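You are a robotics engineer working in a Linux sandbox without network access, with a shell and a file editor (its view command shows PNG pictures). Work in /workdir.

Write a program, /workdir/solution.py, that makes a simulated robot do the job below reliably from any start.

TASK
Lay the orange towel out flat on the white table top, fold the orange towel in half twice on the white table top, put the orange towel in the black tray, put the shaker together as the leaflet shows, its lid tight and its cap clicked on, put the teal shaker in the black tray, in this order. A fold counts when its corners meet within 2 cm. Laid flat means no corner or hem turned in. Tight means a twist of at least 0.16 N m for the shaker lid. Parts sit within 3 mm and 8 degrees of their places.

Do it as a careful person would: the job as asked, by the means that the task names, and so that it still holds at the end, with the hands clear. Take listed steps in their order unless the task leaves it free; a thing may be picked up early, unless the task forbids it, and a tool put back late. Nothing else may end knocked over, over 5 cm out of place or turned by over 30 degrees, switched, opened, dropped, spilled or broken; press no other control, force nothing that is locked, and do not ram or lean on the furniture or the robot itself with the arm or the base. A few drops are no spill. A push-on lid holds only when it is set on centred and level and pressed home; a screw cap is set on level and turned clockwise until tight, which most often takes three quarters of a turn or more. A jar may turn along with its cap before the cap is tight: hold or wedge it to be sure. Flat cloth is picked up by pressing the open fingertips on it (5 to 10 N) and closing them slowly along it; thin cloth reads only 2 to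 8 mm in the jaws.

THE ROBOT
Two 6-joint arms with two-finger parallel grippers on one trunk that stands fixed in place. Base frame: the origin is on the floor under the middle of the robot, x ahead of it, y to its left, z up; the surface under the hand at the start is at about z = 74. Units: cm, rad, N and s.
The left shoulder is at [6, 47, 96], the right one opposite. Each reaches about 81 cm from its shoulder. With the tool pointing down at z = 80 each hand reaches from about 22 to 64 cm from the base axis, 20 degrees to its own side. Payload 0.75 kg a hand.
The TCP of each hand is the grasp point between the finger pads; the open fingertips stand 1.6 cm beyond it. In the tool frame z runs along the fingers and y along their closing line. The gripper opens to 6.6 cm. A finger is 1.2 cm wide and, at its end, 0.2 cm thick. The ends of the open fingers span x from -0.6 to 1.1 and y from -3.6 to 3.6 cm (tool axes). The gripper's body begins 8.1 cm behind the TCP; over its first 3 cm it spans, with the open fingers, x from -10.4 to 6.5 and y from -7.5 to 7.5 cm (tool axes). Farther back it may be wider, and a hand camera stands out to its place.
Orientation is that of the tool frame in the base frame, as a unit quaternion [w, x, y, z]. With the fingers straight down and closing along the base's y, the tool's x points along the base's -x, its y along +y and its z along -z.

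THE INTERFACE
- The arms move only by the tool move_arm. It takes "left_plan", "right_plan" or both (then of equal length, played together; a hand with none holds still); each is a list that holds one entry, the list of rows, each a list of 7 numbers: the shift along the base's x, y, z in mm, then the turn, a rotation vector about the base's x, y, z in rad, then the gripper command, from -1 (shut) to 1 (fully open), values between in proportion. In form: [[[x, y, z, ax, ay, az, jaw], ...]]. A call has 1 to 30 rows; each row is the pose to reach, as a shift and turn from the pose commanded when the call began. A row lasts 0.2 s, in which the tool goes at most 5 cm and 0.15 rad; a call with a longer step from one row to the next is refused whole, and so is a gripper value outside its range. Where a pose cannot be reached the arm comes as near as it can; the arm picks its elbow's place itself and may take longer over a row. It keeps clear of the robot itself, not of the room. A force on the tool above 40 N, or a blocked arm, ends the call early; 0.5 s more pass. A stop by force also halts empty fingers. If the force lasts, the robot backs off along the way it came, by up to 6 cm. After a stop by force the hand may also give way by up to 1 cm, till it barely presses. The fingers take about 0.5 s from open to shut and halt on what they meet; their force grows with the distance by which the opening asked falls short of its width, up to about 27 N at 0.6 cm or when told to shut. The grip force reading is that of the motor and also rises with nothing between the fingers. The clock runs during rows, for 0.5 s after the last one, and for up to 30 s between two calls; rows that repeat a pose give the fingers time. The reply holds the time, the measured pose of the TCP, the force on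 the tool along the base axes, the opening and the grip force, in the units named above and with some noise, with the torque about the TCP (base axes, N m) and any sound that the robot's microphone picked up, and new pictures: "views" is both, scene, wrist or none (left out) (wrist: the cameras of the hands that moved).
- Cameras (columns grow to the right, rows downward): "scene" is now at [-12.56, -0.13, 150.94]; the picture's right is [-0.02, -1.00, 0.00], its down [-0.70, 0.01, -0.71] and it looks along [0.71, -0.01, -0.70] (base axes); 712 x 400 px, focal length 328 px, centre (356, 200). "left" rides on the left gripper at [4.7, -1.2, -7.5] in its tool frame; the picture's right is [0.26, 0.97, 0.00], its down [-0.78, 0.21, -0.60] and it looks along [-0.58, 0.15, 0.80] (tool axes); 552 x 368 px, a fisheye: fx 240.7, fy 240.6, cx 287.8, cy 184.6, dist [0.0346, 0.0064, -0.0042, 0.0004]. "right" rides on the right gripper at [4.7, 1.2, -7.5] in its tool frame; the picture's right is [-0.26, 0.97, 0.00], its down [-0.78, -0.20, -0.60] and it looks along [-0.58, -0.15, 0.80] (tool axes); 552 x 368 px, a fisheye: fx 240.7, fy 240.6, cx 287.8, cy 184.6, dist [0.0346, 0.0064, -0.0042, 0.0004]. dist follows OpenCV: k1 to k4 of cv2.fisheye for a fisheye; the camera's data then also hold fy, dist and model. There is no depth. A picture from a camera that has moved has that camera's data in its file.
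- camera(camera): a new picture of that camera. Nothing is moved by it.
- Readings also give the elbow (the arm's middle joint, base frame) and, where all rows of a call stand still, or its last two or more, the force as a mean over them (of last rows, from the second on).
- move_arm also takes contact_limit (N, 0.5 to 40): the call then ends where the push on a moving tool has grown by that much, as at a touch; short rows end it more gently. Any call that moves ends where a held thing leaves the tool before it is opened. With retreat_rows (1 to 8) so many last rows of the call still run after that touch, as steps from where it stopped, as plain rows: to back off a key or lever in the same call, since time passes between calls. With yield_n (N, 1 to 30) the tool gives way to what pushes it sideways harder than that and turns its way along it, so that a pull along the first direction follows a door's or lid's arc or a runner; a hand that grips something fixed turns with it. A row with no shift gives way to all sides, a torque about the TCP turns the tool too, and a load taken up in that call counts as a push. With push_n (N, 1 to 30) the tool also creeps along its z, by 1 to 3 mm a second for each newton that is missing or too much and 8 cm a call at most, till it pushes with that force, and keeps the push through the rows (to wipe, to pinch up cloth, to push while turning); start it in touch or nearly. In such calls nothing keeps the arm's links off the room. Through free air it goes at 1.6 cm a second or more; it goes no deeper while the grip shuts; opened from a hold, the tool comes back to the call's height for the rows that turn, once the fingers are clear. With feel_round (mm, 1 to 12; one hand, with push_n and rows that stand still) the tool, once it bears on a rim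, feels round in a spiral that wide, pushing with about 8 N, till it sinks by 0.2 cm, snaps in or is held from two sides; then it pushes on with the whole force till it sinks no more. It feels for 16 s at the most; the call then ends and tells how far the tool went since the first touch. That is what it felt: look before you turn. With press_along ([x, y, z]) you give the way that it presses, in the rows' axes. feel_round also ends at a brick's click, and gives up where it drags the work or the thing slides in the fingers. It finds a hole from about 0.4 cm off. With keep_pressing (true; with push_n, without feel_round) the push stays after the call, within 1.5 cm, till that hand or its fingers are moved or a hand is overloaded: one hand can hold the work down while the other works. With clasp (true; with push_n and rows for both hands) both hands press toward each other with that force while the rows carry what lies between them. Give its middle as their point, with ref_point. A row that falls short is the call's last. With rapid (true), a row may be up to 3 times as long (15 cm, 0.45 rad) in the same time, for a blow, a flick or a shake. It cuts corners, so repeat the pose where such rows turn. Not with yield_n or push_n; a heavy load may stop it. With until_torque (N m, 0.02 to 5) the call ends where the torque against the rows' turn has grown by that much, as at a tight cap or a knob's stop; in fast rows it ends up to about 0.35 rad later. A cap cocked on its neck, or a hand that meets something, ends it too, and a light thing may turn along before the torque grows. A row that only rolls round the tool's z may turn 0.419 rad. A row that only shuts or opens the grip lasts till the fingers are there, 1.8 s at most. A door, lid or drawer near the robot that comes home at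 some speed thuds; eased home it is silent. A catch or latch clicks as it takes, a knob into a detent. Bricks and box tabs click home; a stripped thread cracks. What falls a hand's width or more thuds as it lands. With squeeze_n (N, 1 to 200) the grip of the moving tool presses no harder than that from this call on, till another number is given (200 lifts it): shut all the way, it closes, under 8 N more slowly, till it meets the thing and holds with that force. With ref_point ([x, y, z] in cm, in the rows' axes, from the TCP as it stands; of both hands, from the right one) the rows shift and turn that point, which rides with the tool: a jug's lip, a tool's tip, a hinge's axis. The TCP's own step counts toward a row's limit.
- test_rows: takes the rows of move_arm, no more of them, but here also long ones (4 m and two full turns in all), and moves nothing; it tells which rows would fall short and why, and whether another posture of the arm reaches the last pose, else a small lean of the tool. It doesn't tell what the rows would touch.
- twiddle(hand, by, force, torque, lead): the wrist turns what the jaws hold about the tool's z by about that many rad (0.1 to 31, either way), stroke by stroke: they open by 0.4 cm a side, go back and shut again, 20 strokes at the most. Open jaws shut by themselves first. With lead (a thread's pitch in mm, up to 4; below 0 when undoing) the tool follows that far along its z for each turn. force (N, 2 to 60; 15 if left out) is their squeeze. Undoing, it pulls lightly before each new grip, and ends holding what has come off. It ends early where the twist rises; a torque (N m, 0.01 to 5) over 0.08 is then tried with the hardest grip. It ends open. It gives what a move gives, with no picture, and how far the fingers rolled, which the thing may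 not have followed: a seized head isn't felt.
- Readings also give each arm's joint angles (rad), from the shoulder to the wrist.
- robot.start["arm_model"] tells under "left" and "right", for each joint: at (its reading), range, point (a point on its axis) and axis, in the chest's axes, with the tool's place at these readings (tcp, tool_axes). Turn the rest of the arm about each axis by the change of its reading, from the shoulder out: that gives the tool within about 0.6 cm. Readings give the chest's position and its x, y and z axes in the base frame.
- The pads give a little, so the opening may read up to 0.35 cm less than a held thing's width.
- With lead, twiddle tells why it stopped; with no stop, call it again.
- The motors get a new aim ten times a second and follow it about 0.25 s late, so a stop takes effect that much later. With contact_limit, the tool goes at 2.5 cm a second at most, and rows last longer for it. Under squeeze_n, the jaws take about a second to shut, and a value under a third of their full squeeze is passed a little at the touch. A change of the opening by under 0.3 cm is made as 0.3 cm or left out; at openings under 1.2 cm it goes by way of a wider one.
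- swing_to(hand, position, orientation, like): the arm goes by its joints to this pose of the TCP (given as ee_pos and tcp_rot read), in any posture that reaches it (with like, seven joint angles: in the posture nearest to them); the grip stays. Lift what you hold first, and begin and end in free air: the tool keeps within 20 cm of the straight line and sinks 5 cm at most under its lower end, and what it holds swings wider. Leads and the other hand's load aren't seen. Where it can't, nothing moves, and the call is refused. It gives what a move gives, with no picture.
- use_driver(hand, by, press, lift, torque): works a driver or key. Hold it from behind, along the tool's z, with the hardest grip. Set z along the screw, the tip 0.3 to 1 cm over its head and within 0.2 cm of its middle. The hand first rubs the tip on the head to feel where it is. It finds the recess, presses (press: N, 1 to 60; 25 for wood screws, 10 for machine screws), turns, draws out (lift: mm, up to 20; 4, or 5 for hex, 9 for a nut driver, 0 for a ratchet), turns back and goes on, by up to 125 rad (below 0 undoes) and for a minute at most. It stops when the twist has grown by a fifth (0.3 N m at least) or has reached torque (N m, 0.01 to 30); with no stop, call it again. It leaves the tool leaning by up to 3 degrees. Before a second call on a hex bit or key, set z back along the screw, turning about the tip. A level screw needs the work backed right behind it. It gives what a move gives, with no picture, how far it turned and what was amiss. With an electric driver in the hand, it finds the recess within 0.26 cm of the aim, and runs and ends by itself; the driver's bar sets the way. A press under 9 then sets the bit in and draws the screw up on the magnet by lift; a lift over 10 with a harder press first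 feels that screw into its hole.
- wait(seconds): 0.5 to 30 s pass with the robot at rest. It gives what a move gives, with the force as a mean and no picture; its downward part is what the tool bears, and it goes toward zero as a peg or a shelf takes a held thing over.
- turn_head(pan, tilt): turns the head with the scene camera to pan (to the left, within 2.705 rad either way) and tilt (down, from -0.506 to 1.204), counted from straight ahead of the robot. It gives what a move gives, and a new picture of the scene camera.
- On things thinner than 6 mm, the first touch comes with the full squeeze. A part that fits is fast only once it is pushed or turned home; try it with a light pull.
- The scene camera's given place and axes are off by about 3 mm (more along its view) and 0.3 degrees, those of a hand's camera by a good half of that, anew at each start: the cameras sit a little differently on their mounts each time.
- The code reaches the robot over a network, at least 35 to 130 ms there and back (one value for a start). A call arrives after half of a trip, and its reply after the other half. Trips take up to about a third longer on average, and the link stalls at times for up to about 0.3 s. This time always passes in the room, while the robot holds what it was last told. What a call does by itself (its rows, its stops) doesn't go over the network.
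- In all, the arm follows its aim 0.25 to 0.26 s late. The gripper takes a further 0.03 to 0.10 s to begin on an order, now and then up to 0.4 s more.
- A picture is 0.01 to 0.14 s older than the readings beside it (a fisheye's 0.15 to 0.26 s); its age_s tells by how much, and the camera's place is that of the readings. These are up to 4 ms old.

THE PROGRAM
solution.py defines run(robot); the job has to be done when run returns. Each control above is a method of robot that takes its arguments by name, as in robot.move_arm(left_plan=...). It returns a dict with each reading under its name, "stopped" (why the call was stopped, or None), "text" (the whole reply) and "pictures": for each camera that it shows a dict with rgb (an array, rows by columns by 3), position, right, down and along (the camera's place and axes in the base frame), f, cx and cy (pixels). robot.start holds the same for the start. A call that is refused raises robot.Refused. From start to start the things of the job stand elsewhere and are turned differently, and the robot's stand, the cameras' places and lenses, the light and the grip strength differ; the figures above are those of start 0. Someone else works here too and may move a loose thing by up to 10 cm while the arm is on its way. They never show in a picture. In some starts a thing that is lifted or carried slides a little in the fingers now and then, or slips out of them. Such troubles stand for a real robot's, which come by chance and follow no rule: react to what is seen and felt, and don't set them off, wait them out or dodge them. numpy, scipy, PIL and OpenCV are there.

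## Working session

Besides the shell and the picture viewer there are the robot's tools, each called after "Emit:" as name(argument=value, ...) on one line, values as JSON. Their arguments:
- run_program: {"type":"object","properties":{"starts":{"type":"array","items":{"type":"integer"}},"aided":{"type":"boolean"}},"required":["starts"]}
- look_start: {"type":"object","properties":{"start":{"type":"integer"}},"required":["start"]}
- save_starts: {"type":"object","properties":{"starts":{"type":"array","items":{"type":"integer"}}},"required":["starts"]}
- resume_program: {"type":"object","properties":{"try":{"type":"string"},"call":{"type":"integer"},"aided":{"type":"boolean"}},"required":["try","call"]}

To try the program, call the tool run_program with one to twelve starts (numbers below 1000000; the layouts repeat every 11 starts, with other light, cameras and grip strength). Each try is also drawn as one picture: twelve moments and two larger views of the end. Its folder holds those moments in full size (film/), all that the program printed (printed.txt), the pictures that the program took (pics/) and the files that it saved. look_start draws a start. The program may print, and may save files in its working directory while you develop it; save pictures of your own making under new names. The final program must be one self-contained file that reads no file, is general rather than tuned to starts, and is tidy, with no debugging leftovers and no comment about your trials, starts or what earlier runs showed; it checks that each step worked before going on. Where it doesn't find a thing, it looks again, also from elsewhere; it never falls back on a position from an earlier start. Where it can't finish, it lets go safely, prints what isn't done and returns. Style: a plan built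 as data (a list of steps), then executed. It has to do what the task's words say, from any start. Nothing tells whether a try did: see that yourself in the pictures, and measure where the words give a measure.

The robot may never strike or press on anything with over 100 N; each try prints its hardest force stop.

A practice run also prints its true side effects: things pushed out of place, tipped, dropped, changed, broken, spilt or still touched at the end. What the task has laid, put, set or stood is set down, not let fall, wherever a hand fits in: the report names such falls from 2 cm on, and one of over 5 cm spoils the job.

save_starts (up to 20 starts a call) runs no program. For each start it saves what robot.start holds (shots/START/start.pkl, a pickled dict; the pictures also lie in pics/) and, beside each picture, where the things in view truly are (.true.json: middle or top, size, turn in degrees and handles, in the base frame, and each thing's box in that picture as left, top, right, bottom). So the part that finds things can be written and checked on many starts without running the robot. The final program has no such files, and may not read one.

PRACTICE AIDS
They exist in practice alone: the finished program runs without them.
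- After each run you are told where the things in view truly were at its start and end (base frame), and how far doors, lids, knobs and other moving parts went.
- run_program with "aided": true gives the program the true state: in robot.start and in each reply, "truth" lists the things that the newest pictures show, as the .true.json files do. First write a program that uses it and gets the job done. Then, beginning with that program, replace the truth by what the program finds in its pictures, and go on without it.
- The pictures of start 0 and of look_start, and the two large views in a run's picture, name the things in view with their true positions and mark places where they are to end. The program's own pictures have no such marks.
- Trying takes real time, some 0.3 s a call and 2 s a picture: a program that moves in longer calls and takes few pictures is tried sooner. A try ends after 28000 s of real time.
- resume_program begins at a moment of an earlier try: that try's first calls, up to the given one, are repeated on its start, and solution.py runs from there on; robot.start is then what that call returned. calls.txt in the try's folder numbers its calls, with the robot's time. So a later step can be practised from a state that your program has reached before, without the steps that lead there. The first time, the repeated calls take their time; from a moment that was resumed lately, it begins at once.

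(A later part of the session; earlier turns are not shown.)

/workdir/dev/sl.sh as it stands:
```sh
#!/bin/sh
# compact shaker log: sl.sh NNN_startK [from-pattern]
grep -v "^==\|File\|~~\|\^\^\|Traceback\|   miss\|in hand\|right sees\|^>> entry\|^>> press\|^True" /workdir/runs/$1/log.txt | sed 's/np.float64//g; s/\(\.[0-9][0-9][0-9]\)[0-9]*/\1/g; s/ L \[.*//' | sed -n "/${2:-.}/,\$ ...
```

```bash
cd /workdir; cat src/h_shaker.py
```

```text
# ---------------------------------------------------------------- building the shaker

# part: how high its foot is over the table where it meets the bottle, and where it sits
SEATS = {BALL: (15.0, 14.3), RING: (15.0, 12.75), STRAINER: (15.0, 14.2), LID: (15.1, 14.35), CAP: (18.35, 17.25)}
HOPS = [(0.0, 0)] * 2 + [(0.15, way) for way in (0, 180, 90, 270)] + [(0.3, way) for way in (45, 225, 135, 315)]
THREAD = (0.7, 9.4)       # the lid goes down by so many cm, in so many rad
TIGHT = 0.175             # N m
WAIST, CHEST = 7.0, 10.0  # how high the bottle is held while it is built, and while it is carried


def site(bench):
    """Where the shaker is built: the left hand reaches it from above, the right one from the side."""
    return zone_point(bench, 7.0, 8.0, 0.0)


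def print_bearing(view, foot):
    """The bearing at which the bottle's column of figures stands."""
    bearings, heights = bearing(view.p - foot) + np.arange(-66, 67), np.arange(2.05, 12.5, 0.1)
    wall = foot + BOTTLE.radius * np.array([heading(b) for b in bearings]) + heights[:, None, None] * UP
    red = view.sample(view.rgb[..., 0].astype(np.float32), view.project(wall))
    figures = np.cos(2 * np.pi * (heights - 3.1) / 2.09) @ (red - ndimage.gaussian_filter1d(red, 10, axis=0))
    return float(bearings[np.argmax(ndimage.gaussian_filter1d(figures, 13, mode="constant"))])


def stand_bottle(job):
    """Stand the bottle at the site, its figures turned to where the right hand will come from."""
    bench, spot = job.bench, site(job.bench)
    make_room(job, PARTS[1:])
    for _ in range(3):
        bench.park()
        scene, wanted = job.rig.scene(), 0.0
        if BOTTLE in bench.places and bench.spot_again(BOTTLE, scene) is not None:
            wanted = wrap(job.rig.right.outward(spot) + 170 - print_bearing(scene, bench.places[BOTTLE]))
            if at_site(job) and abs(wanted) < 35:
                return
        pick(job, BOTTLE)
        R = turned_for(job, spot, wanted)
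        if R is None:
            raise Trouble("the bottle cannot be stood where the shaker is to be built")
        put_down(job, spot, R)


def at_site(job):
    return BOTTLE in job.bench.places and norm(job.bench.places[BOTTLE] - site(job.bench)) < 3


def side_pose(arm, foot, height, back=0.0):
    """The hand lying nearly level, round the bottle's body or so far short of it."""
    outward = arm.outward(foot)
    R = tool(outward, 80 - 1.7 * np.clip(height - WAIST, 0, 3))
    return foot + height * UP - PAD * R[:, 0] - back * heading(outward), R


def hold_bottle(job):
    """Take the standing bottle from the side with the right hand, and press it onto the table."""
    rig, bench, arm = job.rig, job.bench, job.rig.right
    for _ in range(4):
        find_bottle(job)
        foot = bench.places[BOTTLE]
        if arm.q[4] > 0:
            bench.go(arm, side_pose(arm, foot, 23, 11)[0], tool(arm.outward(foot), 35), opening=FULL_OPENING)
            rig.swing(arm, *side_pose(arm, foot, 23, 11))
        for back in (8, 8, 4):
            rig.settle(arm, *side_pose(arm, foot, WAIST, back), within=0.15)
            view = rig.look(arm)
            before, foot = foot, bench.spot_again(BOTTLE, view)
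            print('   right sees', foot, foot is not None and BOTTLE.match(view, foot))
            if foot is None or back == 4 and norm(foot - before) > 1.0:
                break
            if back == 8:
                job.eye = print_bearing(view, foot) + 78.5
        else:
            rig.settle(arm, *side_pose(arm, foot, WAIST), within=0.15, speed=4)
            if clasp_bottle(job):
                rig.steer(arm, arm.bearing_down(6.0), 4)
                return
        release_bottle(job)
        bench.park(arm)
    raise Trouble("the right hand does not get hold of the bottle")


def find_bottle(job):
    bench = job.bench
    if BOTTLE not in bench.places or LID not in job.fitted and bench.spot_again(BOTTLE, job.rig.scene()) is None:
        if not bench.find_parts(bench.look_around(), [BOTTLE]):
            raise Trouble("the bottle is not to be found")


def clasp_bottle(job):
    job.rig.grip([job.rig.right], 0.0, rows=5, squeeze_n=200)
    return has_bottle(job)


def has_bottle(job):
    return job.rig.right.holding and abs(job.rig.right.opening - 2 * BOTTLE.radius) < 0.4


def open_round_bottle(job):
    rig, arm = job.rig, job.rig.right
    rig.steer(arm, arm.bearing_down(0.0), 3)
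    rig.grip([arm], FULL_OPENING, rows=6)


def release_bottle(job):
    arm = job.rig.right
    open_round_bottle(job)
    job.rig.move(arm, arm.p - 7 * heading(arm.outward(arm.p)), speed=5)


def bottle_foot(job):
    """The table point under the mouth of the held bottle."""
    return at(job.rig.right.p + job.rig.right.R @ job.mouth, TABLE)


def seat_of(job, part):
    """How high the part's foot is once it is on."""
    sunk = THREAD[0] * min(job.screwed / THREAD[1], 1.0) if part is LID else 0.0
    return 0.0 if part is BOTTLE else SEATS[part][1] - sunk


def look_from_above(job, height=BOTTLE.height):
    """The left hand's view of the bottle's top, from where it brings the parts."""
    arm, foot = job.rig.left, job.bench.places[BOTTLE]
    R = tool(arm.outward(foot))
    job.bench.go(arm, foot + (height + 2.5) * UP - R @ TIPS, R, opening=FULL_OPENING)
    return job.rig.look(arm)


def look_inside(job):
    """How bright the bottle's floor is, seen straight down its mouth, against the table."""
    arm, foot = job.rig.left, bottle_foot(job)
    R = tool(arm.outward(foot) + 80)
    job.bench.go(arm, foot + 27.5 * UP - R @ (arm.camera_p - [0.8, 0, 0]), R)
    view = job.rig.look(arm)
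    green = view.rgb[..., 1].astype(np.float32)
    floor = foot + 2 * UP + np.linspace(0.3, 1.8, 8)[:, None, None] * Part.CIRCLE
    return float(view.sample(green, view.project(floor)).mean() / np.median(green[labelled(view) == WHITE]))


def steady_bottle(job):
    """Have the right hand hold the bottle, and the left hand's camera find its top."""
    bench, right = job.bench, job.rig.right
    if not has_bottle(job):
        make_room(job, [part for part in job.loose() if part is not BOTTLE])
        bench.park()
        hold_bottle(job)
    elif job.fitted[-1:] == [STRAINER]:       # it hides the mouth, and lies in it with some play
        return
    top = next(part for part in (LID, STRAINER, BOTTLE) if part in job.fitted + [BOTTLE])
    foot = seat_of(job, top)
    view = look_from_above(job, foot + top.height)
    seen = top.fit(view, bench.places[BOTTLE] + foot * UP, reach=0.8, fine=0.01)[0]
    print('   top', top.name, seen, top.match(view, seen))
    if top.match(view, seen)[0] < 0.6:
        raise Trouble("the bottle's top is not to be made out")
    bench.places[BOTTLE] = at(seen, TABLE)
    job.mouth = right.R.T @ (at(seen, TABLE + BOTTLE.height) - right.p)


def sight_held(job, adopt=True):
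    """Find how the part sits between the fingers: the view, its foot, and by how much it has tipped."""
    arm, (part, foot, axes) = job.rig.left, job.held
    view, (p, R) = job.rig.look(arm), arm.pose()
    shifts = np.c_[R.T, np.zeros((3, 3))]
    tipping = np.r_[-np.cross(0.3 * R[:, 1], part.tips * UP), 0.3 * R[:, 1]]
    plain = part.fit(view, p + R @ foot, R @ axes, shifts[:2], reach=0.7, fine=0.01)
    slid = part.fit(view, *plain, np.vstack([shifts, tipping]), reach=1.0, fine=0.01)
    tipped = np.degrees(norm(logm(slid[1] @ plain[1].T)))
    print('   in hand', part.name, foot, R.T @ (plain[0] - p), R.T @ (slid[0] - p), 'tipped %.1f' % tipped,
          np.array([part.match(view, *plain), part.match(view, *slid)]).ravel())
    best = slid if part.match(view, *slid)[0] > part.match(view, *plain)[0] + 0.04 else plain
    if adopt:
        if part.match(view, *best)[0] < (0.4 if part is BALL else 0.55):
            raise Trouble(f"the {part.name} does not sit well in the fingers")
        job.held = (part, R.T @ (best[0] - p), R.T @ best[1])
    return view, best[0], tipped


def level(job, R):
    """This tool, tipped so that the held part stands upright."""
    return expm(np.cross(R @ job.held[2][:, 2], UP)) @ R


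def bring(job, part):
    """Fetch a part and hold it up beside the bottle's mouth; give the tool's axes for putting it on."""
    rig, bench, arm = job.rig, job.bench, job.rig.left
    pick(job, part)
    outward = arm.outward(bottle_foot(job))
    beside = bottle_foot(job) + 12.5 * heading(outward + 90)
    R = turn(UP, outward - bearing(-arm.R[:, 0])) @ arm.R
    carry(job, beside + 1.5 * UP - R @ job.held[1], R)
    view, foot, _ = sight_held(job)
    if part is RING:
        swing = wrap(job.eye - ring_eye(view, foot))
        R = turn(UP, np.clip(swing, -165, 165)) @ R
    carry(job, beside + (SEATS[part][0] + 2.5) * UP - R @ job.held[1], R)
    sight_held(job)
    return R


def set_on(job, R):
    """Lower the held part onto its seat, trying again a hair to each side if it stops short."""
    rig, arm, part = job.rig, job.rig.left, job.held[0]
    entry, seat = SEATS[part]

    def pose(height):
        axes = level(job, R)
        return bottle_foot(job) + height * UP + hop - axes @ job.held[1], axes

    def lower(heights, lag):
        for height in heights:
            rig.creep(arm, *pose(height))
            if not holds(arm, part):
                raise Trouble(f"the {part.name} slipped from the fingers")
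            print('     miss %.2f' % height, arm.p - pose(height)[0])
            if arm.p[2] > pose(height)[0][2] + lag:
                return False
        return True

    for distance, way in HOPS:
        hop = distance * heading(way)
        for _ in range(3):
            rig.move(arm, *pose(entry + 2.6), speed=6)
            lower(entry + np.array([2.0, 1.5, 1.0, 0.55]), 1.0)
            if norm((arm.p - pose(entry)[0])[:2]) < 0.1:
                break
        entered = lower(entry + np.array([0.15, -0.25, -0.6]), 0.4)
        T(job, 'entry', part.name)
        if entered and part is RING:
            entered = sight_held(job, adopt=False)[2] < 7.0
        if entered:
            lower(np.linspace(entry - 0.6, seat - (0.0 if part is BALL else 0.35), 2 + int(2 * (entry - seat)))[1:], 0.55)
            T(job, 'seat', part.name); print('     short', arm.p[2] - pose(seat)[0][2])
            if arm.p[2] < pose(seat)[0][2] + 0.4:
                return
        rig.move(arm, at(arm.p, pose(entry + 2.6)[0][2]), speed=3)
        sight_held(job)
    raise Trouble(f"the {part.name} does not go on")


def leave(job):
    """Let go of the part that sits on the bottle."""
    rig, arm, part = job.rig, job.rig.left, job.held[0]
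    if part is not BALL:
        rig.steer(arm, arm.bearing_down(2.0), 3)
    rig.grip([arm], gape(part), rows=4)
    job.held = None
    rig.move(arm, at(arm.p, TABLE + SEATS[part][0] + part.height + TIP + 1.0), speed=4)


def roll(job, angle, speed=0.12, **options):
    """Turn only the left wrist, to this angle; less is clockwise."""
    arm = job.rig.left
    return job.rig.steer(arm, np.r_[arm.aim[:5], angle], 1 + int(abs(angle - arm.aim[5]) / speed), **options)


def stroke(job):
    """Turn the gripped lid on; tell the twist that it ends with, over that of its free run."""
    rig, arm = job.rig, job.rig.left
    free = [0.11]
    while arm.q[5] > -2.3:
        before = arm.q[5]
        ran = roll(job, max(before - 0.6, -2.6), 0.05, until_torque=0.25)
        job.screwed += before - arm.q[5]
        twists = [rig.reply["left_moment"][2]]
        if ran and twists[0] < np.mean(free) + 0.1:
            free.append(twists[0])
            continue
        for _ in range(5):
            roll(job, arm.aim[5] - 0.04, 0.02)
            twists.append(rig.reply["left_moment"][2])
        print('     twists', twists, 'free %.3f' % np.mean(free), 'screwed %.2f' % job.screwed)
        if np.mean(twists[2:]) - np.mean(free) > TIGHT:
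            return np.mean(twists[2:]) - np.mean(free)
    return 0.0


def screw_lid(job):
    """Turn the lid clockwise by its spout, stroke by stroke, until it resists."""
    rig, arm = job.rig, job.rig.left
    steady_bottle(job)
    for _ in range(5):
        roll(job, 2.6)
        R = tool(bearing(-arm.R[:, 0]))
        p = grip_pose(LID, bottle_foot(job) + seat_of(job, LID) * UP, R)
        rig.move(arm, p + 1.8 * UP, R, opening=gape(LID))
        if rig.sink(arm, p, R) and rig.grip([arm], 0.0, rows=4) and holds(arm, LID):
            rig.steer(arm, arm.bearing_down(7.0), 3)
            before, job.twist = job.screwed, stroke(job)
            T(job, 'stroke', 'lid', 'ring')
            if job.twist and job.screwed < 0.6 * THREAD[1]:       # it binds too early: it is cocked
                roll(job, 2.6, 0.05)
                job.screwed, job.twist = before, 0.0
        rig.grip([arm], gape(LID), rows=3)
        rig.move(arm, p + 2.5 * UP, R=tool(bearing(-arm.R[:, 0])), speed=5)
        if job.twist:
            break
    roll(job, 0.0)


def lid_is_tight(job):
    return job.twist > TIGHT and sits(job, LID)


def press_cap(job):
    rig, arm = job.rig, job.rig.left
    for force in (10, 15, 20, 25, 30):
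        if "snap" not in rig.heard:
            rig.steer(arm, arm.bearing_down(force), 5); T(job, 'press%d' % force, 'cap')
    if "snap" not in rig.heard:
        raise Trouble("the cap does not click")


def fit(job, part):
    """Put the next part on the bottle."""
    steady_bottle(job)
    if part is BALL and job.empty is None:
        job.empty = look_inside(job)
    R = bring(job, part)
    job.rig.heard = ""
    set_on(job, R)
    if part is CAP:
        press_cap(job)
    leave(job)


def sits(job, part):
    """Whether the left hand's camera shows the part in its place."""
    if part is BALL:
        full = look_inside(job); print('   floor %.3f %.3f' % (job.empty, full))
        there = full > job.empty + 0.01
    else:
        seat = bottle_foot(job) + seat_of(job, part) * UP
        view = look_from_above(job, max(BOTTLE.height, seat_of(job, part) + part.height))
        seen = part.fit(view, seat, reach=0.6)[0]
        print('   sits', part.name, seen - seat, np.r_[part.match(view, seat), part.match(view, seen)])
        there = norm(seen - seat) < 0.45 and part.match(view, seen)[0] > 0.5
    if there and part not in job.fitted:
        job.fitted.append(part)
    return there


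def tray_spot(job):
    """The spot in the far half of the tray that lies clearest of its rim and of the towel."""
    bench, scene = job.bench, job.rig.scene()
    bench.follow_tray(scene)
    grid = Grid.around(bench.tray[0], 22, 0.25)
    towel = grid.seen(scene, labelled(scene) == ORANGE, TABLE + 2.5) > 0.5
    towel = cv2.morphologyEx(towel.astype(np.uint8), cv2.MORPH_OPEN, disc(2))
    room = np.minimum(ndimage.distance_transform_edt(1 - towel) * grid.step, -bench.off_tray(grid.points) - 1.0)
    own = (grid.points - bench.tray[0]) @ turn(UP, bench.tray[1])
    score = np.where(own[..., 0] > 6, np.minimum(room, 5.5) + 0.02 * own[..., 0] - 0.01 * abs(own[..., 1]), -9)
    best = np.unravel_index(np.argmax(score), room.shape)
    print('   tray', bench.tray, 'spot', grid.points[best], room[best])
    return grid.points[best] + TRAY_FLOOR * UP


def stow_shaker(job):
    """Carry the shaker by its body to the free end of the tray."""
    rig, bench, arm = job.rig, job.bench, job.rig.right

    def carry_along(points):
        going = rig.follow({arm: [side_pose(arm, point, grasp) for point in points]}, speed=7)
        bench.places[BOTTLE] = at(arm.p + PAD * arm.R[:, 0], TABLE)
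        if not going or not has_bottle(job):
            raise Trouble("the shaker slipped from the fingers")

    bench.park()
    if not has_bottle(job):
        if BOTTLE in bench.places and bench.off_tray(bench.places[BOTTLE]) < 0:
            return
        hold_bottle(job)
    start = at(arm.p + PAD * arm.R[:, 0], TABLE)
    open_round_bottle(job)
    rig.settle(arm, *side_pose(arm, start, CHEST), speed=3, within=0.15)
    if not clasp_bottle(job):
        raise Trouble("the right hand lost the shaker")
    T(job, 'regrip', 'ring')
    grasp, spot = arm.p[2] - TABLE, tray_spot(job)
    way = np.linspace(start, at(spot, TABLE), 13)
    carry_along(way + np.where(bench.off_tray(way) > 10, 1.5, 5.0)[:, None] * UP)
    T(job, 'over', 'ring')
    middle = bench.tray[0]
    again = tray_spot(job)
    if norm(bench.tray[0] - middle) > 2.5:
        spot = again
        carry_along([at(spot, TABLE + 5.0)])
    carry_along([spot + 1.0 * UP])
    rig.move(arm, *side_pose(arm, spot - 0.7 * UP, grasp), speed=2, free=False)
    T(job, 'down', 'ring')
    release_bottle(job)


def shaker_in_tray(job):
    bench = job.bench
    bench.park()
    scene = job.rig.scene()
    bench.follow_tray(scene)
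    foot = BOTTLE.fit(scene, bench.places[BOTTLE] + TRAY_FLOOR * UP, reach=2.0)[0]
    print('   stands', foot, BOTTLE.match(scene, foot), bench.off_tray(foot))
    return min(BOTTLE.match(scene, foot)) > 0.5 and bench.off_tray(foot) < -BOTTLE.radius


def drop_shaker(job):
    """Stand the shaker down if the right hand still holds it, and take that hand away."""
    arm = job.rig.right
    if has_bottle(job):
        foot = at(arm.p + PAD * arm.R[:, 0], TABLE)
        job.rig.move(arm, *side_pose(arm, foot, min(arm.p[2] - TABLE, CHEST - 0.7)), speed=2, free=False)
    if arm.q[4] < 0:
        release_bottle(job)
```

```bash
cd /workdir; cat src/a_core.py src/c_see.py
```

```text
"""Spread, fold and stow a towel, then build a shaker and stow it, with two arms.

Units are cm, N and degrees (joints: rad) in the robot's base frame. The job is the
list PLAN at the end of this file; run() executes it step by step.
"""
import collections
import functools
import itertools

import cv2
import numpy as np
from scipy import ndimage
from scipy.optimize import least_squares
from scipy.spatial.transform import Rotation

UP = np.array([0.0, 0.0, 1.0])
FINGERS_DOWN = np.diag([-1.0, 1.0, -1.0])
TIP = 1.6                 # the fingertips stand this far beyond the TCP
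PAD = 0.25                # the middle of the pads lies this far along the tool's x
TIPS = np.array([PAD, 0.0, TIP])
FULL_OPENING = 6.6


class Trouble(Exception):
    """A step cannot be finished."""


# ---------------------------------------------------------------- geometry

def unit(v):
    v = np.asarray(v, float)
    return v / np.maximum(np.linalg.norm(v, axis=-1, keepdims=True), 1e-12)


def norm(v):
    return float(np.linalg.norm(v))


def expm(rotvec):
    return cv2.Rodrigues(np.asarray(rotvec, float))[0]


def logm(R):
    return cv2.Rodrigues(np.asarray(R, float))[0].ravel()


def turn(axis, degrees):
    return expm(unit(axis) * np.radians(degrees))


def heading(degrees):
    return np.array([np.cos(np.radians(degrees)), np.sin(np.radians(degrees)), 0.0])


def bearing(v):
    return float(np.degrees(np.arctan2(v[1], v[0])))


def wrap(degrees, period=360.0):
    return (degrees + period / 2) % period - period / 2


def at(point, z):
    return np.array([point[0], point[1], z], float)


def tool(yaw=0.0, lean=0.0, toward=None):
    """Fingers down, hand camera looking along `yaw`, fingertips leant toward a bearing."""
    side = heading((yaw if toward is None else toward) - 90)
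    return turn(side, lean) @ turn(UP, yaw) @ FINGERS_DOWN


# ---------------------------------------------------------------- cameras

class View:
    """A picture together with the pose and the lens of its camera."""

    def __init__(self, picture, position=None, axes=None, hand=None):
        self.picture, self.hand, self.labels = picture, hand, None
        self.rgb = np.ascontiguousarray(picture["rgb"], np.uint8)
        self.p = np.array(picture["position"], float) if position is None else position
        self.R = camera_axes(picture) if axes is None else axes
        self.focal = np.array([picture["f"], picture.get("fy", picture["f"])], float)
        self.centre = np.array([picture["cx"], picture["cy"]], float) - 0.5
        self.fisheye = picture.get("model") == "fisheye"
        self.dist = np.array(picture["dist"], float) if self.fisheye else None

    def _bend(self, angle):
        return angle * np.polyval(np.r_[self.dist[::-1], 1.0], angle ** 2)

    def project(self, points):
        q = (np.asarray(points, float) - self.p) @ self.R
        if not self.fisheye:
            return q[..., :2] / np.maximum(q[..., 2:], 1e-6) * self.focal + self.centre
        r = np.maximum(np.hypot(q[..., 0], q[..., 1]), 1e-9)
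        scale = self._bend(np.minimum(np.arctan2(r, q[..., 2]), 1.7)) / r
        return q[..., :2] * scale[..., None] * self.focal + self.centre

    def own_rays(self, pixels):
        xy = (np.asarray(pixels, float) - self.centre) / self.focal
        if not self.fisheye:
            return unit(np.concatenate([xy, np.ones_like(xy[..., :1])], -1))
        r = np.maximum(np.linalg.norm(xy, axis=-1, keepdims=True), 1e-9)
        angles = np.linspace(0, 1.6, 400)
        angle = np.interp(r, self._bend(angles), angles)
        return np.concatenate([xy / r * np.sin(angle), np.cos(angle)], -1)

    def rays(self, pixels):
        return self.own_rays(pixels) @ self.R.T

    def on_level(self, pixels, z):
        """Where the rays through these pixels meet the level plane at height z."""
        d = self.rays(pixels)
        return self.p + d * ((z - self.p[2]) / np.minimum(d[..., 2:], -1e-3))

    def sample(self, image, pixels):
        grid = np.asarray(pixels, np.float32).reshape(-1, pixels.shape[-2], 2)
        out = cv2.remap(image, grid, None, cv2.INTER_LINEAR, borderMode=cv2.BORDER_CONSTANT)
        return out.reshape(pixels.shape[:-1] + image.shape[2:])


def camera_axes(picture):
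    axes = np.array([picture["right"], picture["down"], picture["along"]], float).T
    return Rotation.from_matrix(axes).as_matrix()


# ---------------------------------------------------------------- arms

class Kinematics:
    """The arm as its motors read it."""

    def __init__(self, model, chest):
        self.used = [i for i, a in enumerate(model["axis"]) if norm(a) > 0.5]
        self.zero = np.array(model["at"])[self.used]
        self.points = np.array(model["point"])[self.used] + chest
        self.axes = unit(np.array(model["axis"])[self.used])
        self.tcp = np.array(model["tcp"]) + chest
        self.R = Rotation.from_matrix(np.array(model["tool_axes"]).T).as_matrix()
        self.low, self.high = (np.array(model["range"])[self.used] + [0.02, -0.02]).T
        self.low[2] = 0.48        # the elbow stays short of stretched
        self.shoulder = self.points[1]

    def forward(self, q):
        R, t, axes, points = np.eye(3), np.zeros(3), [], []
        for axis, point, angle in zip(self.axes, self.points, q - self.zero):
            axes.append(R @ axis)
            points.append(R @ point + t)
            Q = expm(axis * angle)
            t, R = t + R @ (point - Q @ point), R @ Q
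        p, axes = R @ self.tcp + t, np.array(axes)
        return p, R @ self.R, np.vstack([np.cross(axes, p - np.array(points)).T, axes.T])

    def inverse(self, p, R, q, offsets):
        """Joint angles near q that give this pose, or None."""
        for _ in range(50):
            p1, R1, J = self.forward(q + offsets)
            miss = np.r_[p - p1, 20 * logm(R @ R1.T)]
            if norm(miss) < 0.005:
                return q
            J[3:] *= 20
            step = J.T @ np.linalg.solve(J @ J.T + 0.5 * np.eye(6), miss)
            before, q = q, np.clip(q + step * min(1, 0.3 / max(abs(step).max(), 1e-9)), self.low, self.high)
            if norm(q - before) < 0.001 * min(norm(miss), 1):
                break
        return q if norm(miss) < 0.1 else None

    def levers(self, q):
        """How far the hand's weight hangs out from each joint, in m."""
        _, R, J = self.forward(q)
        return (J[:3] + np.cross(J[3:].T, -12 * R[:, 2] - 2 * R[:, 0]).T)[2] / 100


# ---------------------------------------------------------------- seeing

WHITE, GREY, WIRE, BLACK, YELLOW, ORANGE, TEAL, HIDDEN = range(8)


def disc(radius):
    return cv2.getStructuringElement(cv2.MORPH_ELLIPSE, (2 * int(round(radius)) + 1,) * 2)


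def colours(view):
    """A label for each pixel, judged against the white of the table."""
    rgb = cv2.GaussianBlur(view.rgb.astype(np.float32), (0, 0), 0.6)
    light = rgb.mean(2)
    plain = np.ptp(rgb, axis=2) <= 0.3 * rgb.max(2)
    bright = plain & (light >= 0.75 * np.percentile(light[plain], 98))
    r, g, b = np.moveaxis(rgb / np.median(rgb[bright], axis=0), 2, 0)
    top, low = np.maximum(np.maximum(r, g), b), np.minimum(np.minimum(r, g), b)
    labels = np.where((low > 0.62) & (top - low < 0.2 * top), WHITE, GREY).astype(np.uint8)
    thin = cv2.morphologyEx(low, cv2.MORPH_BLACKHAT, disc(7)) > 0.09
    wire = cv2.morphologyEx((thin & (top - low < 0.12)).astype(np.uint8), cv2.MORPH_CLOSE, disc(3))
    labels[wire > 0] = WIRE
    dark = (top < 0.5) & (top - low < 0.11)
    labels[cv2.morphologyEx(dark.astype(np.uint8), cv2.MORPH_OPEN, disc(3)) > 0] = BLACK
    warm = (r - b > 0.33 * r) & (r - b > 0.1) & (r > 0.9 * g)
    labels[warm] = np.where(g - b > 0.64 * (r - b), YELLOW, ORANGE)[warm]
    labels[(g - r > 0.32 * g) & (g - r > 0.045) & (abs(b - g) < 0.2 * g)] = TEAL
    if view.fisheye:
        rows, columns = np.indices(labels.shape)
        labels[np.hypot(columns - view.centre[0], rows - view.centre[1]) > 1.08 * view.focal[0]] = HIDDEN
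    return labels


def paint(image, outlines, value=1):
    """Fill the solid that runs through these projected cross-sections."""
    fixed = np.round(np.clip(outlines, -3000, 3000) * 16).astype(np.int32)
    for a, b in zip(fixed, fixed[1:]):
        cv2.fillConvexPoly(image, cv2.convexHull(np.vstack([a, b])), value, cv2.LINE_8, 4)
    return image


def finger_sections(opening):
    """Cross-sections that enclose each finger, in the tool frame."""
    shape = ((1.75, 0.7, 0.5), (0.0, 1.1, 1.3), (-2.0, 1.6, 2.6), (-4.0, 2.2, 5.0), (-6.0, 2.6, 6.0))
    return [np.array([[(PAD + x, side * (opening / 2 + y), z) for x in (-half, 0, half) for y in (-0.2, depth)]
                      for z, half, depth in shape]) for side in (-1, 1)]


def labelled(view):
    """The colour labels of a view, with the hand's own fingers marked as hiding things."""
    if view.labels is None:
        view.labels = colours(view)
        if view.hand is not None:
            p, R, opening = view.hand
            for sections in finger_sections(opening):
                paint(view.labels, view.project(p + sections @ R.T), HIDDEN)
    return view.labels


class Part:
    """A part of the shaker: a solid of revolution, given by (radius, height) from its foot."""

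    CIRCLE = np.array([heading(a) for a in range(0, 360, 9)])

    def __init__(self, name, colour, profile, width, tips, hole=0.0):
        self.name, self.colour, self.hole = name, colour, hole
        self.width, self.tips = width, tips       # where it is gripped: how wide, and how far up
        self.profile = np.array(profile, float)
        self.radius, self.height = self.profile.max(0)
        self.extent = self.radius + (2.4 if hole else 0.0)      # the ring has an eye on its side

    def outlines(self, view, foot, axes, profile):
        circles = profile[:, :1, None] * self.CIRCLE + profile[:, 1:, None] * UP
        return view.project(foot + circles @ axes.T)

    def mask(self, view, foot, axes, corner, size, zoom, grow=0.0):
        def in_crop(profile):
            return (self.outlines(view, foot, axes, profile) - corner + 0.5) * zoom - 0.5

        middle = np.array([0.0, self.height / 2])
        profile = self.profile + grow * np.sign(self.profile - middle) * [1, 0.7]
        image = paint(np.zeros((size[1] * zoom, size[0] * zoom), np.uint8), in_crop(profile))
        if self.hole and not grow:
            ends = in_crop(np.array([(self.hole, 0.0), (self.hole, self.height)]))
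            image[paint(0 * image, ends[[0, 0]]) & paint(0 * image, ends[[1, 1]]) > 0] = 0
        return image

    def evidence(self, view):
        """+1 where the part's colour is seen, -1 where it surely is not, 0 where it may be hidden."""
        vote = np.zeros(8, np.float32)
        vote[[WHITE, ORANGE] if self.colour == TEAL else [WHITE, GREY, WIRE, ORANGE]] = -1
        vote[self.colour] = 1
        return vote[labelled(view)]

    def crop(self, view, foot, axes, margin):
        outline = self.outlines(view, foot, axes, self.profile).reshape(-1, 2)
        pad = 2 + margin * view.focal[0] / norm(foot + self.height * axes[:, 2] - view.p)
        corner = np.clip(outline.min(0) - pad, 0, view.rgb.shape[1::-1]).astype(int)
        size = np.clip(outline.max(0) + pad, 0, view.rgb.shape[1::-1]).astype(int) - corner
        if size.min() < 3:
            return None
        return corner, size, self.evidence(view)[corner[1]:corner[1] + size[1], corner[0]:corner[0] + size[0]]

    def fit(self, view, foot, axes=np.eye(3), free=np.eye(6)[:2], reach=1.0, fine=0.02):
        """Shift and tilt the part along the `free` twists until its outline covers its colour."""
        crop = self.crop(view, foot, axes, reach + 0.3)
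        if crop is None:
            return foot, axes
        corner, size, evidence = crop
        zoom = int(np.clip(260 // size.max(), 2, 6))
        evidence = cv2.resize(evidence, None, fx=zoom, fy=zoom)

        def pose(x):
            twist = x @ free
            return foot + twist[:3], expm(twist[3:]) @ axes

        def cover(x):
            return cv2.sumElems(evidence * self.mask(view, *pose(x), corner, size, zoom))[0]

        x, step = np.zeros(len(free)), reach / 2
        best = cover(x)
        ways = [s * w for w in np.eye(len(free)) for s in (1, -1)]
        while step > fine:
            trials = [x + step * way for way in ways if abs(x + step * way).max() <= reach]
            covers = [cover(trial) for trial in trials]
            if max(covers) > best:
                x, best = trials[int(np.argmax(covers))], max(covers)
            else:
                step /= 2
        return pose(x)

    def match(self, view, foot, axes=np.eye(3)):
        """How well the part explains the picture there (1 at best), and how much of it is in sight."""
        crop = self.crop(view, foot, axes, 1.2)
        if crop is None:
            return 0.0, 0.0
        corner, size, evidence = crop
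        evidence = cv2.resize(evidence, None, fx=2, fy=2, interpolation=cv2.INTER_NEAREST)
        inside = self.mask(view, foot, axes, corner, size, 2) > 0
        around = (self.mask(view, foot, axes, corner, size, 2, grow=0.9) > 0) & ~inside
        hits, misses = (evidence[inside] > 0).sum(), (evidence[inside] < 0).sum()
        whole = cv2.contourArea(cv2.convexHull(
            self.outlines(view, foot, axes, self.profile).reshape(-1, 2).astype(np.float32)))
        shown = cv2.contourArea(cv2.convexHull(np.argwhere(inside))) / 4 / whole if inside.any() else 0.0
        return (hits / max(hits + misses + (evidence[around] > 0).sum(), 1),
                min(shown, 1.0) * (hits + misses) / max(inside.sum(), 1))

    def likely(self, views, grid, allowed):
        """A few places on the table where the views show a patch of the part's colour and size."""
        radius, level = self.profile[np.argmax(self.profile[:, 0] + 0.1 * self.profile[:, 1])]
        level = min(level, self.height - 0.4)
        span = np.arange(-int((radius + 2) / grid.step), int((radius + 2) / grid.step) + 1) * grid.step
        r = np.hypot(span[:, None], span)
        inside = (r < radius + 0.05) & (r > self.hole - 0.15)
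        around = (r < self.hole - 0.9) | (r > radius + 0.9) & (r < radius + 2)
        kernel = inside / inside.sum() - 0.8 * around / around.sum()
        score = sum(cv2.filter2D(grid.seen(view, np.maximum(self.evidence(view), 0), TABLE + level), -1, kernel)
                    for view in views) * allowed
        peaks = np.argwhere((score == ndimage.maximum_filter(score, int(3 / grid.step))) & (score > 0.12))
        return [grid.points[i, j] for i, j in sorted(peaks, key=lambda k: -score[tuple(k)])[:4]]

    def clearness(self, view, foot):
        match, sight = self.match(view, foot)
        return match * sight ** 2 / norm(view.p - foot)

    def find(self, views, grid, allowed):
        """Where the part stands on the table, or None."""
        found = []
        for foot in self.likely(views, grid, allowed):
            best = max(views, key=lambda view: self.clearness(view, foot))
            foot = self.fit(best, foot, reach=2.0 if self.height > 5 else 1.0)[0]
            matches, sights = np.array([self.match(view, foot) for view in views]).T
            weights = sights ** 2 / np.array([norm(view.p - foot) for view in views])
            if sights.max() > 0.55:
                found.append((matches @ weights / weights.sum(), foot))
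        score, foot = max(found, key=lambda f: f[0], default=(0.0, None))
        self.score = score
        return foot if score > 0.44 else None


class Grid:
    """Cells on the table top, rows along x and columns along y."""

    def __init__(self, xs, ys, step):
        self.step = step
        self.points = np.stack(np.meshgrid(np.arange(*xs, step), np.arange(*ys, step), TABLE, indexing="ij"),
                               -1)[:, :, 0]

    @classmethod
    def around(cls, point, reach, step=0.2):
        return cls((point[0] - reach, point[0] + reach), (point[1] - reach, point[1] + reach), step)

    def seen(self, view, image, z=TABLE):
        return view.sample(image.astype(np.float32), view.project(self.points + (z - TABLE) * UP))

    def place(self, cells):
        """The table points of (column, row) pairs, as OpenCV lists them."""
        cells = np.asarray(cells, float)
        return self.points[0, 0] + self.step * np.stack([cells[..., 1], cells[..., 0], 0 * cells[..., 0]], -1)

    def value(self, image, points):
        cells = np.round((np.asarray(points)[..., :2] - self.points[0, 0, :2]) / self.step).astype(int)
        cells = np.clip(cells, 0, np.array(image.shape) - 1)
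        return image[cells[..., 0], cells[..., 1]]


def ring_eye(view, foot):
    """The bearing of the ring's eye from its middle."""
    yellow = (labelled(view) == YELLOW).astype(np.float32)
    bearings = np.arange(-180, 180, 1.5)
    eyes = foot + 0.4 * UP + np.array([4.1 * heading(b) + 1.05 * Part.CIRCLE for b in bearings])
    cover = view.sample(yellow, view.project(eyes)).mean(1)
    return float(bearings[np.argmax(ndimage.gaussian_filter1d(cover, 2.0, mode="wrap"))])


def largest(mask):
    count, parts, stats, _ = cv2.connectedComponentsWithStats(mask.astype(np.uint8), connectivity=4)
    return parts == 1 + np.argmax(stats[1:, cv2.CC_STAT_AREA]) if count > 1 else mask > 1


BOTTLE = Part("bottle", TEAL, [(2.6, 0), (2.85, 0.4), (2.85, 6), (2.85, 12.6), (2.56, 12.7), (2.56, 15)],
              width=5.04, tips=13.1)
BALL = Part("ball", WIRE, [(0.8, 0), (1.6, 0.8), (1.9, 1.8), (1.6, 2.8), (0.8, 3.6)], width=3.7, tips=1.1)
RING = Part("ring", YELLOW, [(2.95, 0), (2.95, 0.8)], width=5.9, tips=0.12, hole=2.68)
STRAINER = Part("strainer", YELLOW, [(2.1, 0), (2.1, 0.8), (2.55, 0.8), (2.55, 1.0), (0.55, 1.0), (0.55, 2.2)],
                width=1.1, tips=1.1)
LID = Part("lid", BLACK, [(2.96, 0), (2.92, 2.0), (2.5, 2.8), (1.8, 3.35), (1.05, 3.65), (1.05, 4.7)],
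           width=2.1, tips=3.75)
CAP = Part("cap", YELLOW, [(1.42, 0), (1.42, 1.6)], width=2.85, tips=0.45)
PARTS = (BOTTLE, BALL, RING, STRAINER, LID, CAP)
```

```bash
cd /workdir; for k in 25 22 32; do echo "=== $k"; bash dev/sl.sh 053_start$k 2>&1 | grep -v "miss\|twists" | cut -c1-220 | head -50; done
```

```text
=== 25
VARIANT 16.0
>> make_room c97 shaker [60.5 33.7] z74.0 y-117 t0
CHECK make_room True c97 t137
done: clear a stretch of the table
LEFT []
>> stand_bottle c147 shaker [35.9  8.6] z74.0 y-50 t0
CHECK stand_bottle True c147 t219
done: stand the bottle within reach of both hands
   top bottle [36.24  8.72 74.  ] ((0.958), (0.608))
>> seat c208 shaker [35.8  8.6] z74.0 y-50 t0 | ball [35.9  8.5] z88.3 y-95 t1
     short 0.161
   [209] move_arm: heard: thud
   floor 0.027 0.079
>> ball c213 shaker [35.8  8.6] z74.0 y-50 t0 | ball [36.   8.5] z74.4 y-95 t0
CHECK ball True c213 t315
done: put the ball in its place
   top bottle [36.29  8.76 74.  ] ((0.961), (0.540))
>> seat c244 shaker [35.8  8.6] z74.0 y-50 t0 | ring [35.91  8.31] z87.9 y-49 t8
     short 1.959
>> seat c289 shaker [35.9  8.5] z74.0 y-50 t1 | ring [35.91  8.41] z86.7 y-49 t2
     short 0.227
   sits ring [0.   0.07 0.  ] [0.57 0.42 0.65 0.42]
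>> ring c295 shaker [35.9  8.6] z74.0 y-50 t0 | ring [35.91  8.51] z86.8 y-49 t0
CHECK ring True c295 t416
done: put the ring in its place
   top bottle [36.44  8.63 74.  ] ((0.939), (0.413))
>> seat c327 shaker [35.9  8.5] z74.0 y-50 t1 | strainer [36.   8.4] z88.1 y-96 t7
     short 0.275
   sits strainer [-0.52  0.41  0.  ] [0.72 0.97 0.76 0.97]
>> strainer c333 shaker [35.9  8.5] z74.0 y-50 t0 | strainer [35.9  8.5] z88.2 y-96 t0
CHECK strainer False c333 t464
   top bottle [36.39  8.58 74.  ] ((0.556), (0.013))
trouble: the bottle's top is not to be made out
   top bottle [36.37  8.63 74.  ] ((0.397), (0.012))
trouble: the bottle's top is not to be made out
   top bottle [36.39  8.53 74.  ] ((0.444), (0.012))
trouble: the bottle's top is not to be made out
LEFT ['put the strainer in its place', 'put the lid in its place', 'screw the lid tight', 'put the cap in its place', 'put the shaker in the tray']
   box ([[58.2, 23.3], [75.8, 26.9], [77.0, 0.4], [56.8, -2.1]], array([18.  , 26.52, 20.38, 25.4 ]))
   [360] move_arm STOPPED: stopped in row 6 (right hand): the held thing left the tool; the commanded pose is now the measured one
PINCH [('r', 1, [57.8, -0.5], 0.0, 36, (5.5), 0.7)]
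>> pinch_up c363 [[65.8, 21.7, 74.3], [59.8, 7.1, 74.3], [55.6, -2.6, 76.3], [67.3, 22.2, 74.3]] 0.22 82.7 open 6.58 0.7
trail -> ([38.8, 6.1], -52, 0.7)
>> trail c371 [[38.1, 5.7, 74.7], [49.9, -20.9, 79.3], [47.0, -17.1, 107.1], [34.9, 1.3, 74.7]] 0.26 107.1 open 6.58 0.6
trouble: a corner of the towel cannot be got at
   tips [35.87  1.   77.22] lean 0
>> before_open c374 [[37.3, 5.4, 74.7], [54.0, -11.8, 77.1], [35.6, 1.0, 79.1], [34.4, 0.7, 74.3]] 0.21 80.9 open 6.58 0.42
>> opened c376 [[37.3, 5.4, 74.6], [54.1, -12.4, 77.1], [33.9, 2.1, 78.5], [34.5, 0.7, 74.5]] 0.22 80.7 open 6.58 4.53
   box ([[33.6, 4.4], [49.4, 6.6], [59.1, -12.0], [42.1, -16.0]], array([15.93, 21.03, 17.43, 22.08]))
PINCH [('r', 1, [40.5, -9.6], 0.0, 0, (5.5), 1.0)]
=== 22
VARIANT 12.0
>> make_room c67 shaker [59.9 34.2] z74.0 y-98 t0
CHECK make_room True c67 t104
done: clear a stretch of the table
LEFT []
   box ([[58.0, 23.2], [72.1, 27.3], [74.1, 0.3], [57.0, -2.5]], array([14.7 , 27.14, 17.35, 25.78]))
   [76] move_arm STOPPED: stopped in row 7 (right hand): the held thing left the tool; the commanded pose is now the measured one
PINCH [('r', 1, [58.1, -1.2], 0.0, 36, (5.5), 0.43)]
>> pinch_up c79 [[65.9, 21.6, 74.3], [59.9, 7.1, 74.3], [56.4, -2.7, 76.0], [67.2, 23.5, 74.3]] 0.23 82.8 open 6.55 0.43
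trail -> ([37.7, 8.0], -44, 0.5)
>> trail c87 [[37.2, 8.1, 74.3], [52.3, -20.8, 80.2], [45.6, -17.8, 106.3], [51.3, -0.9, 74.3]] 0.23 106.3 open 6.55 0.39
PINCH [('l', 1, [39.1, 6.7], 0.0, 0, (5.5), 0.39)]
>> pinch_up c95 [[38.1, 7.8, 77.2], [51.8, -21.0, 80.0], [45.8, -17.9, 106.3], [51.3, -1.0, 74.3]] 0.21 106.3 open 0.39 0.39
stretch -> 52.563
>> stretch c110 [[47.4, 25.3, 106.3], [48.0, -11.3, 85.2], [47.4, -30.5, 107.0], [45.6, 5.9, 86.1]] 0.19 107.2 open 0.35 0.31
   tips [ 57.04 -21.08  76.6 ] lean 0
>> before_open c117 [[49.1, 25.1, 88.3], [39.7, -9.0, 74.8], [56.7, -22.5, 78.0], [39.0, 7.6, 75.7]] 0.37 89.1 open 0.35 0.31
>> opened c119 [[49.2, 25.1, 88.3], [39.7, -9.0, 74.8], [57.6, -24.3, 74.5], [39.0, 7.6, 75.7]] 0.38 89.1 open 0.39 4.49
lay_tips -> {'right': ([40.4, -9.3], 18, 0.69)}
>> lay_tips c124 [[49.3, 25.2, 88.3], [39.7, -9.0, 74.8], [57.8, -24.4, 74.3], [39.0, 7.7, 75.7]] 0.38 89.2 open 0.39 4.49
PINCH [('r', 1, [42.0, -8.6], 0.0, 0, (5.5), 0.39)]
>> pinch_up c132 [[49.4, 25.3, 88.2], [40.7, -8.5, 78.2], [57.1, -24.5, 74.3], [38.9, 7.8, 75.7]] 0.38 89.1 open 0.39 0.39
stretch -> 38.493
>> stretch c138 [[45.9, 17.8, 105.9], [46.4, -23.0, 107.1], [47.6, -25.0, 78.1], [46.1, 18.1, 81.4]] 0.14 107.1 open 0.43 0.27
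   tips [32.63 16.6  75.55] [ 32.62 -21.94  75.47] lean 1 1
>> before_open c143 [[31.0, 17.7, 76.3], [31.4, -23.0, 77.2], [58.0, -24.2, 74.3], [52.3, 17.8, 74.3]] 0.8 77.2 open 0.43 0.27
>> opened c145 [[31.4, 18.4, 77.4], [30.8, -22.3, 76.6], [58.0, -24.1, 74.3], [52.3, 17.8, 74.3]] 0.86 77.6 open 4.56 4.49
   box None
>> spread c151 [[29.2, 18.0, 76.0], [29.1, -23.0, 74.9], [58.0, -24.1, 74.3], [52.3, 17.8, 74.3]] 0.88 77.2 open 4.56 4.49
CHECK spread False c151 t276 open 0.88
   box ([[31.8, 16.9], [57.2, 20.1], [59.1, -24.3], [30.5, -24.0]], array([25.58, 44.48, 28.59, 40.95]))
PINCH [('r', 1, [31.2, -21.8], 0.0, 0, (5.5), 0.39)]
>> pinch_up c160 [[25.7, 15.5, 74.8], [29.5, -21.8, 77.6], [57.2, -24.2, 74.3], [52.4, 17.9, 74.3]] 0.88 77.7 open 4.56 0.39
trail -> ([45.7, 11.6], -83, 0.84)
>> trail c168 [[35.6, -14.6, 74.3], [45.1, -17.8, 107.6], [46.9, -12.2, 81.8], [44.5, 11.9, 74.3]] 0.3 107.9 open 4.56 0.39
PINCH [('l', 1, [45.2, 10.0], 0.0, 0, (5.5), 0.39)]
>> pinch_up c176 [[32.2, -11.3, 74.3], [45.3, -17.9, 107.7], [44.6, -14.2, 81.8], [45.5, 12.4, 76.2]] 0.32 107.9 open 0.39 0.39
stretch -> 52.254
>> stretch c191 [[47.2, 7.4, 85.1], [47.2, -31.1, 106.4], [47.3, -12.2, 85.0], [48.0, 26.1, 105.5]] 0.19 106.8 open 0.39 0.35
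   tips [56.9  15.68 76.71] lean 2
>> before_open c198 [[38.6, 4.8, 74.3], [49.3, -30.7, 88.6], [36.7, -14.6, 74.8], [57.1, 18.3, 76.5]] 0.47 88.6 open 0.39 0.35
>> opened c200 [[38.5, 4.6, 74.3], [49.3, -30.7, 88.6], [36.3, -14.9, 74.8], [65.6, 15.2, 74.3]] 0.51 88.6 open 4.49 0.35
lay_tips -> {'left': ([39.0, 4.5], -19, 0.38)}
>> lay_tips c205 [[38.5, 4.6, 74.3], [49.4, -30.8, 88.6], [36.3, -14.9, 74.8], [65.6, 15.2, 74.3]] 0.51 88.6 open 4.49 0.35
PINCH [('l', 1, [40.8, 3.9], 0.0, 0, (5.5), 0.35)]
>> pinch_up c213 [[39.7, 4.5, 77.3], [49.5, -30.8, 88.5], [36.2, -14.9, 74.8], [64.6, 15.7, 74.3]] 0.49 88.5 open 0.35 0.35
stretch -> 41.335
>> stretch c221 [[46.0, 19.0, 106.6], [45.4, -24.5, 106.3], [44.6, -23.7, 79.7], [48.7, 20.4, 80.6]] 0.13 107.7 open 0.35 0.35
   tips [31.34 18.   74.54] [ 31.41 -23.71  75.18] lean 0 1
>> before_open c226 [[30.1, 18.6, 75.5], [29.2, -25.0, 76.1], [57.6, -25.7, 74.3], [58.2, 19.2, 74.3]] 0.91 76.7 open 0.31 0.35
=== 32
VARIANT 12.0
>> make_room c102 shaker [58.3 32.9] z74.0 y-72 t0
CHECK make_room True c102 t150
done: clear a stretch of the table
LEFT []
   box ([[57.7, 23.0], [72.3, 27.2], [71.8, -0.0], [56.1, -2.9]], array([15.2 , 27.28, 15.95, 26.  ]))
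PINCH [('r', 1, [57.7, -1.3], 0.0, 36, (5.5), 0.53)]
>> pinch_up c113 [[65.9, 21.7, 74.3], [59.8, 7.2, 74.3], [55.7, -1.7, 76.1], [67.2, 23.6, 74.3]] 0.22 82.9 open 6.6 0.53
trail -> ([41.0, 13.8], -83, 0.45)
>> trail c121 [[41.2, 14.1, 74.3], [38.0, -19.2, 80.7], [44.7, -16.9, 107.4], [45.8, -7.7, 74.3]] 0.34 107.4 open 6.6 0.49
PINCH [('l', 1, [41.3, 12.1], 0.0, 0, (5.5), 0.3)]
>> pinch_up c129 [[40.9, 13.0, 77.9], [37.4, -19.4, 80.7], [44.8, -17.0, 107.2], [46.1, -7.8, 74.3]] 0.31 107.2 open 0.3 0.49
stretch -> 52.566
>> stretch c143 [[46.6, 26.0, 106.9], [47.2, -11.5, 83.3], [46.4, -28.9, 106.9], [48.0, 8.7, 84.5]] 0.14 107.0 open 0.3 0.36
   tips [ 56.   -20.39  76.77] lean 0
>> before_open c150 [[48.5, 25.6, 89.0], [36.1, -10.4, 74.8], [55.8, -21.3, 78.2], [35.8, 9.4, 74.4]] 0.48 89.1 open 0.3 0.36
>> opened c152 [[48.6, 25.6, 89.0], [36.1, -10.4, 74.8], [58.0, -23.5, 76.2], [35.8, 9.4, 74.4]] 0.49 89.1 open 0.3 4.49
lay_tips -> {'right': ([36.0, -10.7], 20, 0.45)}
>> lay_tips c157 [[48.7, 25.6, 89.1], [36.1, -10.4, 74.8], [58.4, -23.5, 76.3], [35.8, 9.4, 74.4]] 0.49 89.1 open 0.3 4.49
PINCH [('r', 1, [38.1, -10.3], 0.0, 0, (5.5), 0.59)]
>> pinch_up c165 [[48.7, 25.7, 89.0], [36.2, -9.9, 77.3], [58.1, -23.6, 76.0], [35.8, 9.4, 74.4]] 0.47 89.1 open 0.3 0.59
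stretch -> 41.470
>> stretch c172 [[45.8, 20.1, 106.9], [45.2, -23.7, 107.0], [42.0, -23.3, 79.2], [48.9, 20.1, 79.8]] 0.12 107.0 open 0.3 0.63
   tips [30.17 19.1  74.74] [ 30.38 -22.97  75.16] lean 0 0
>> before_open c177 [[29.7, 19.8, 76.2], [29.0, -24.3, 76.3], [56.5, -24.7, 74.3], [56.7, 20.0, 74.3]] 0.9 76.3 open 0.26 0.63
>> opened c179 [[28.5, 18.6, 76.2], [28.0, -23.7, 74.3], [56.7, -24.7, 74.3], [56.8, 20.0, 74.3]] 0.95 76.5 open 4.46 4.49
   box ([[29.0, 19.1], [56.8, 19.7], [56.2, -24.8], [27.9, -23.8]], array([27.82, 44.57, 28.24, 42.9 ]))
>> spread c185 [[28.2, 19.1, 74.9], [28.0, -23.7, 74.3], [56.7, -24.7, 74.3], [56.8, 20.0, 74.3]] 0.96 75.5 open 4.46 4.49
CHECK spread False c185 t317 open 0.96
PINCH [('l', 1, [30.5, 17.4], 8.0, 0, 3.6, 0.26), ('r', 1, [30.2, -22.7], 8.0, 0, 3.6, 0.33)]
>> pinch_up c197 [[30.6, 18.6, 78.5], [30.3, -22.7, 78.4], [56.5, -24.6, 74.3], [56.4, 20.1, 74.3]] 0.95 78.5 open 0.26 0.33
stretch -> 41.229
>> stretch c203 [[46.3, 21.1, 107.2], [46.1, -23.0, 107.2], [46.0, -22.7, 77.6], [47.1, 21.3, 78.6]] 0.05 107.2 open 0.26 0.3
   tips [31.12 18.88 75.26] [ 30.97 -22.81  74.66] lean 25 24
>> before_open c208 [[30.8, 20.9, 76.2], [30.3, -23.6, 76.2], [58.9, -23.0, 74.3], [57.9, 21.3, 74.3]] 0.97 76.7 open 0.26 0.3
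>> opened c210 [[29.1, 21.1, 74.3], [29.1, -22.5, 74.9], [58.8, -23.0, 74.3], [57.9, 21.3, 74.3]] 1.0 74.9 open 4.49 4.46
   box ([[29.0, 21.1], [57.9, 21.0], [58.3, -23.2], [29.0, -22.4]], array([28.86, 44.2 , 29.28, 43.49]))
>> spread c216 [[29.1, 21.1, 74.3], [29.1, -22.5, 74.9], [58.8, -23.0, 74.3], [57.9, 21.3, 74.3]] 1.0 74.9 open 4.49 4.46
CHECK spread True c216 t378 open 1.0
PINCH [('l', 1, [55.9, 19.4], 8.0, 14, 3.6, 0.43), ('r', 1, [56.8, -21.9], 8.0, 15, 3.6, 0.3)]
>> pinch_up c228 [[32.2, 22.3, 74.3], [29.6, -22.2, 74.8], [57.4, -22.7, 76.9], [56.7, 20.6, 76.5]] 0.94 77.8 open 0.43 0.3
     K l [30.23 22.67] radius 9.50 excess 3.90 tips [46.8  21.32 83.57] [[30.3, 22.9, 74.3], [31.1, -21.5, 74.8], [43.8, -20.4, 84.3], [47.0, 23.1, 83.5]]
     K r [ 31.   -21.78] radius 9.50 excess 4.03 tips [ 44.01 -19.45  83.92] [[30.3, 22.9, 74.3], [31.1, -21.5, 74.8], [43.8, -20.4, 84.3], [47.0, 23.1, 83.5]]
     K l [29.32 23.14] radius 12.54 excess -1.85 tips [36.34 22.02 83.5 ] [[29.1, 23.4, 74.3], [31.5, -20.7, 74.8], [36.9, -19.8, 84.2], [36.6, 23.7, 83.4]]
     K r [ 31.47 -21.08] radius 12.69 excess -0.08 tips [ 37.09 -18.78  83.9 ] [[29.1, 23.4, 74.3], [31.5, -20.7, 74.8], [36.9, -19.8, 84.2], [36.5, 23.7, 83.4]]
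   tips [30.3  22.53 75.59] [ 32.37 -18.48  75.7 ] lean 27 28
>> before_open c237 [[28.8, 23.8, 74.3], [31.1, -20.2, 74.7], [32.1, -19.5, 76.0], [30.6, 24.1, 75.6]] 0.49 76.5 open 0.4 0.26
   [238] move_arm: left hand out of reach, approached as far as the arm can: row 4 (row 4: the arm would meet the robot's body; short by 0.3 cm and 0.0 rad)
>> opened c239 [[28.8, 23.8, 74.3], [31.2, -20.2, 74.5], [31.3, -19.5, 75.0], [29.4, 23.7, 77.5]] 0.49 77.5 open 2.31 2.34
   box ([[27.4, 24.3], [41.4, 25.5], [45.0, -19.1], [30.8, -20.2]], array([14.13, 44.74, 14.33, 44.64]))
```

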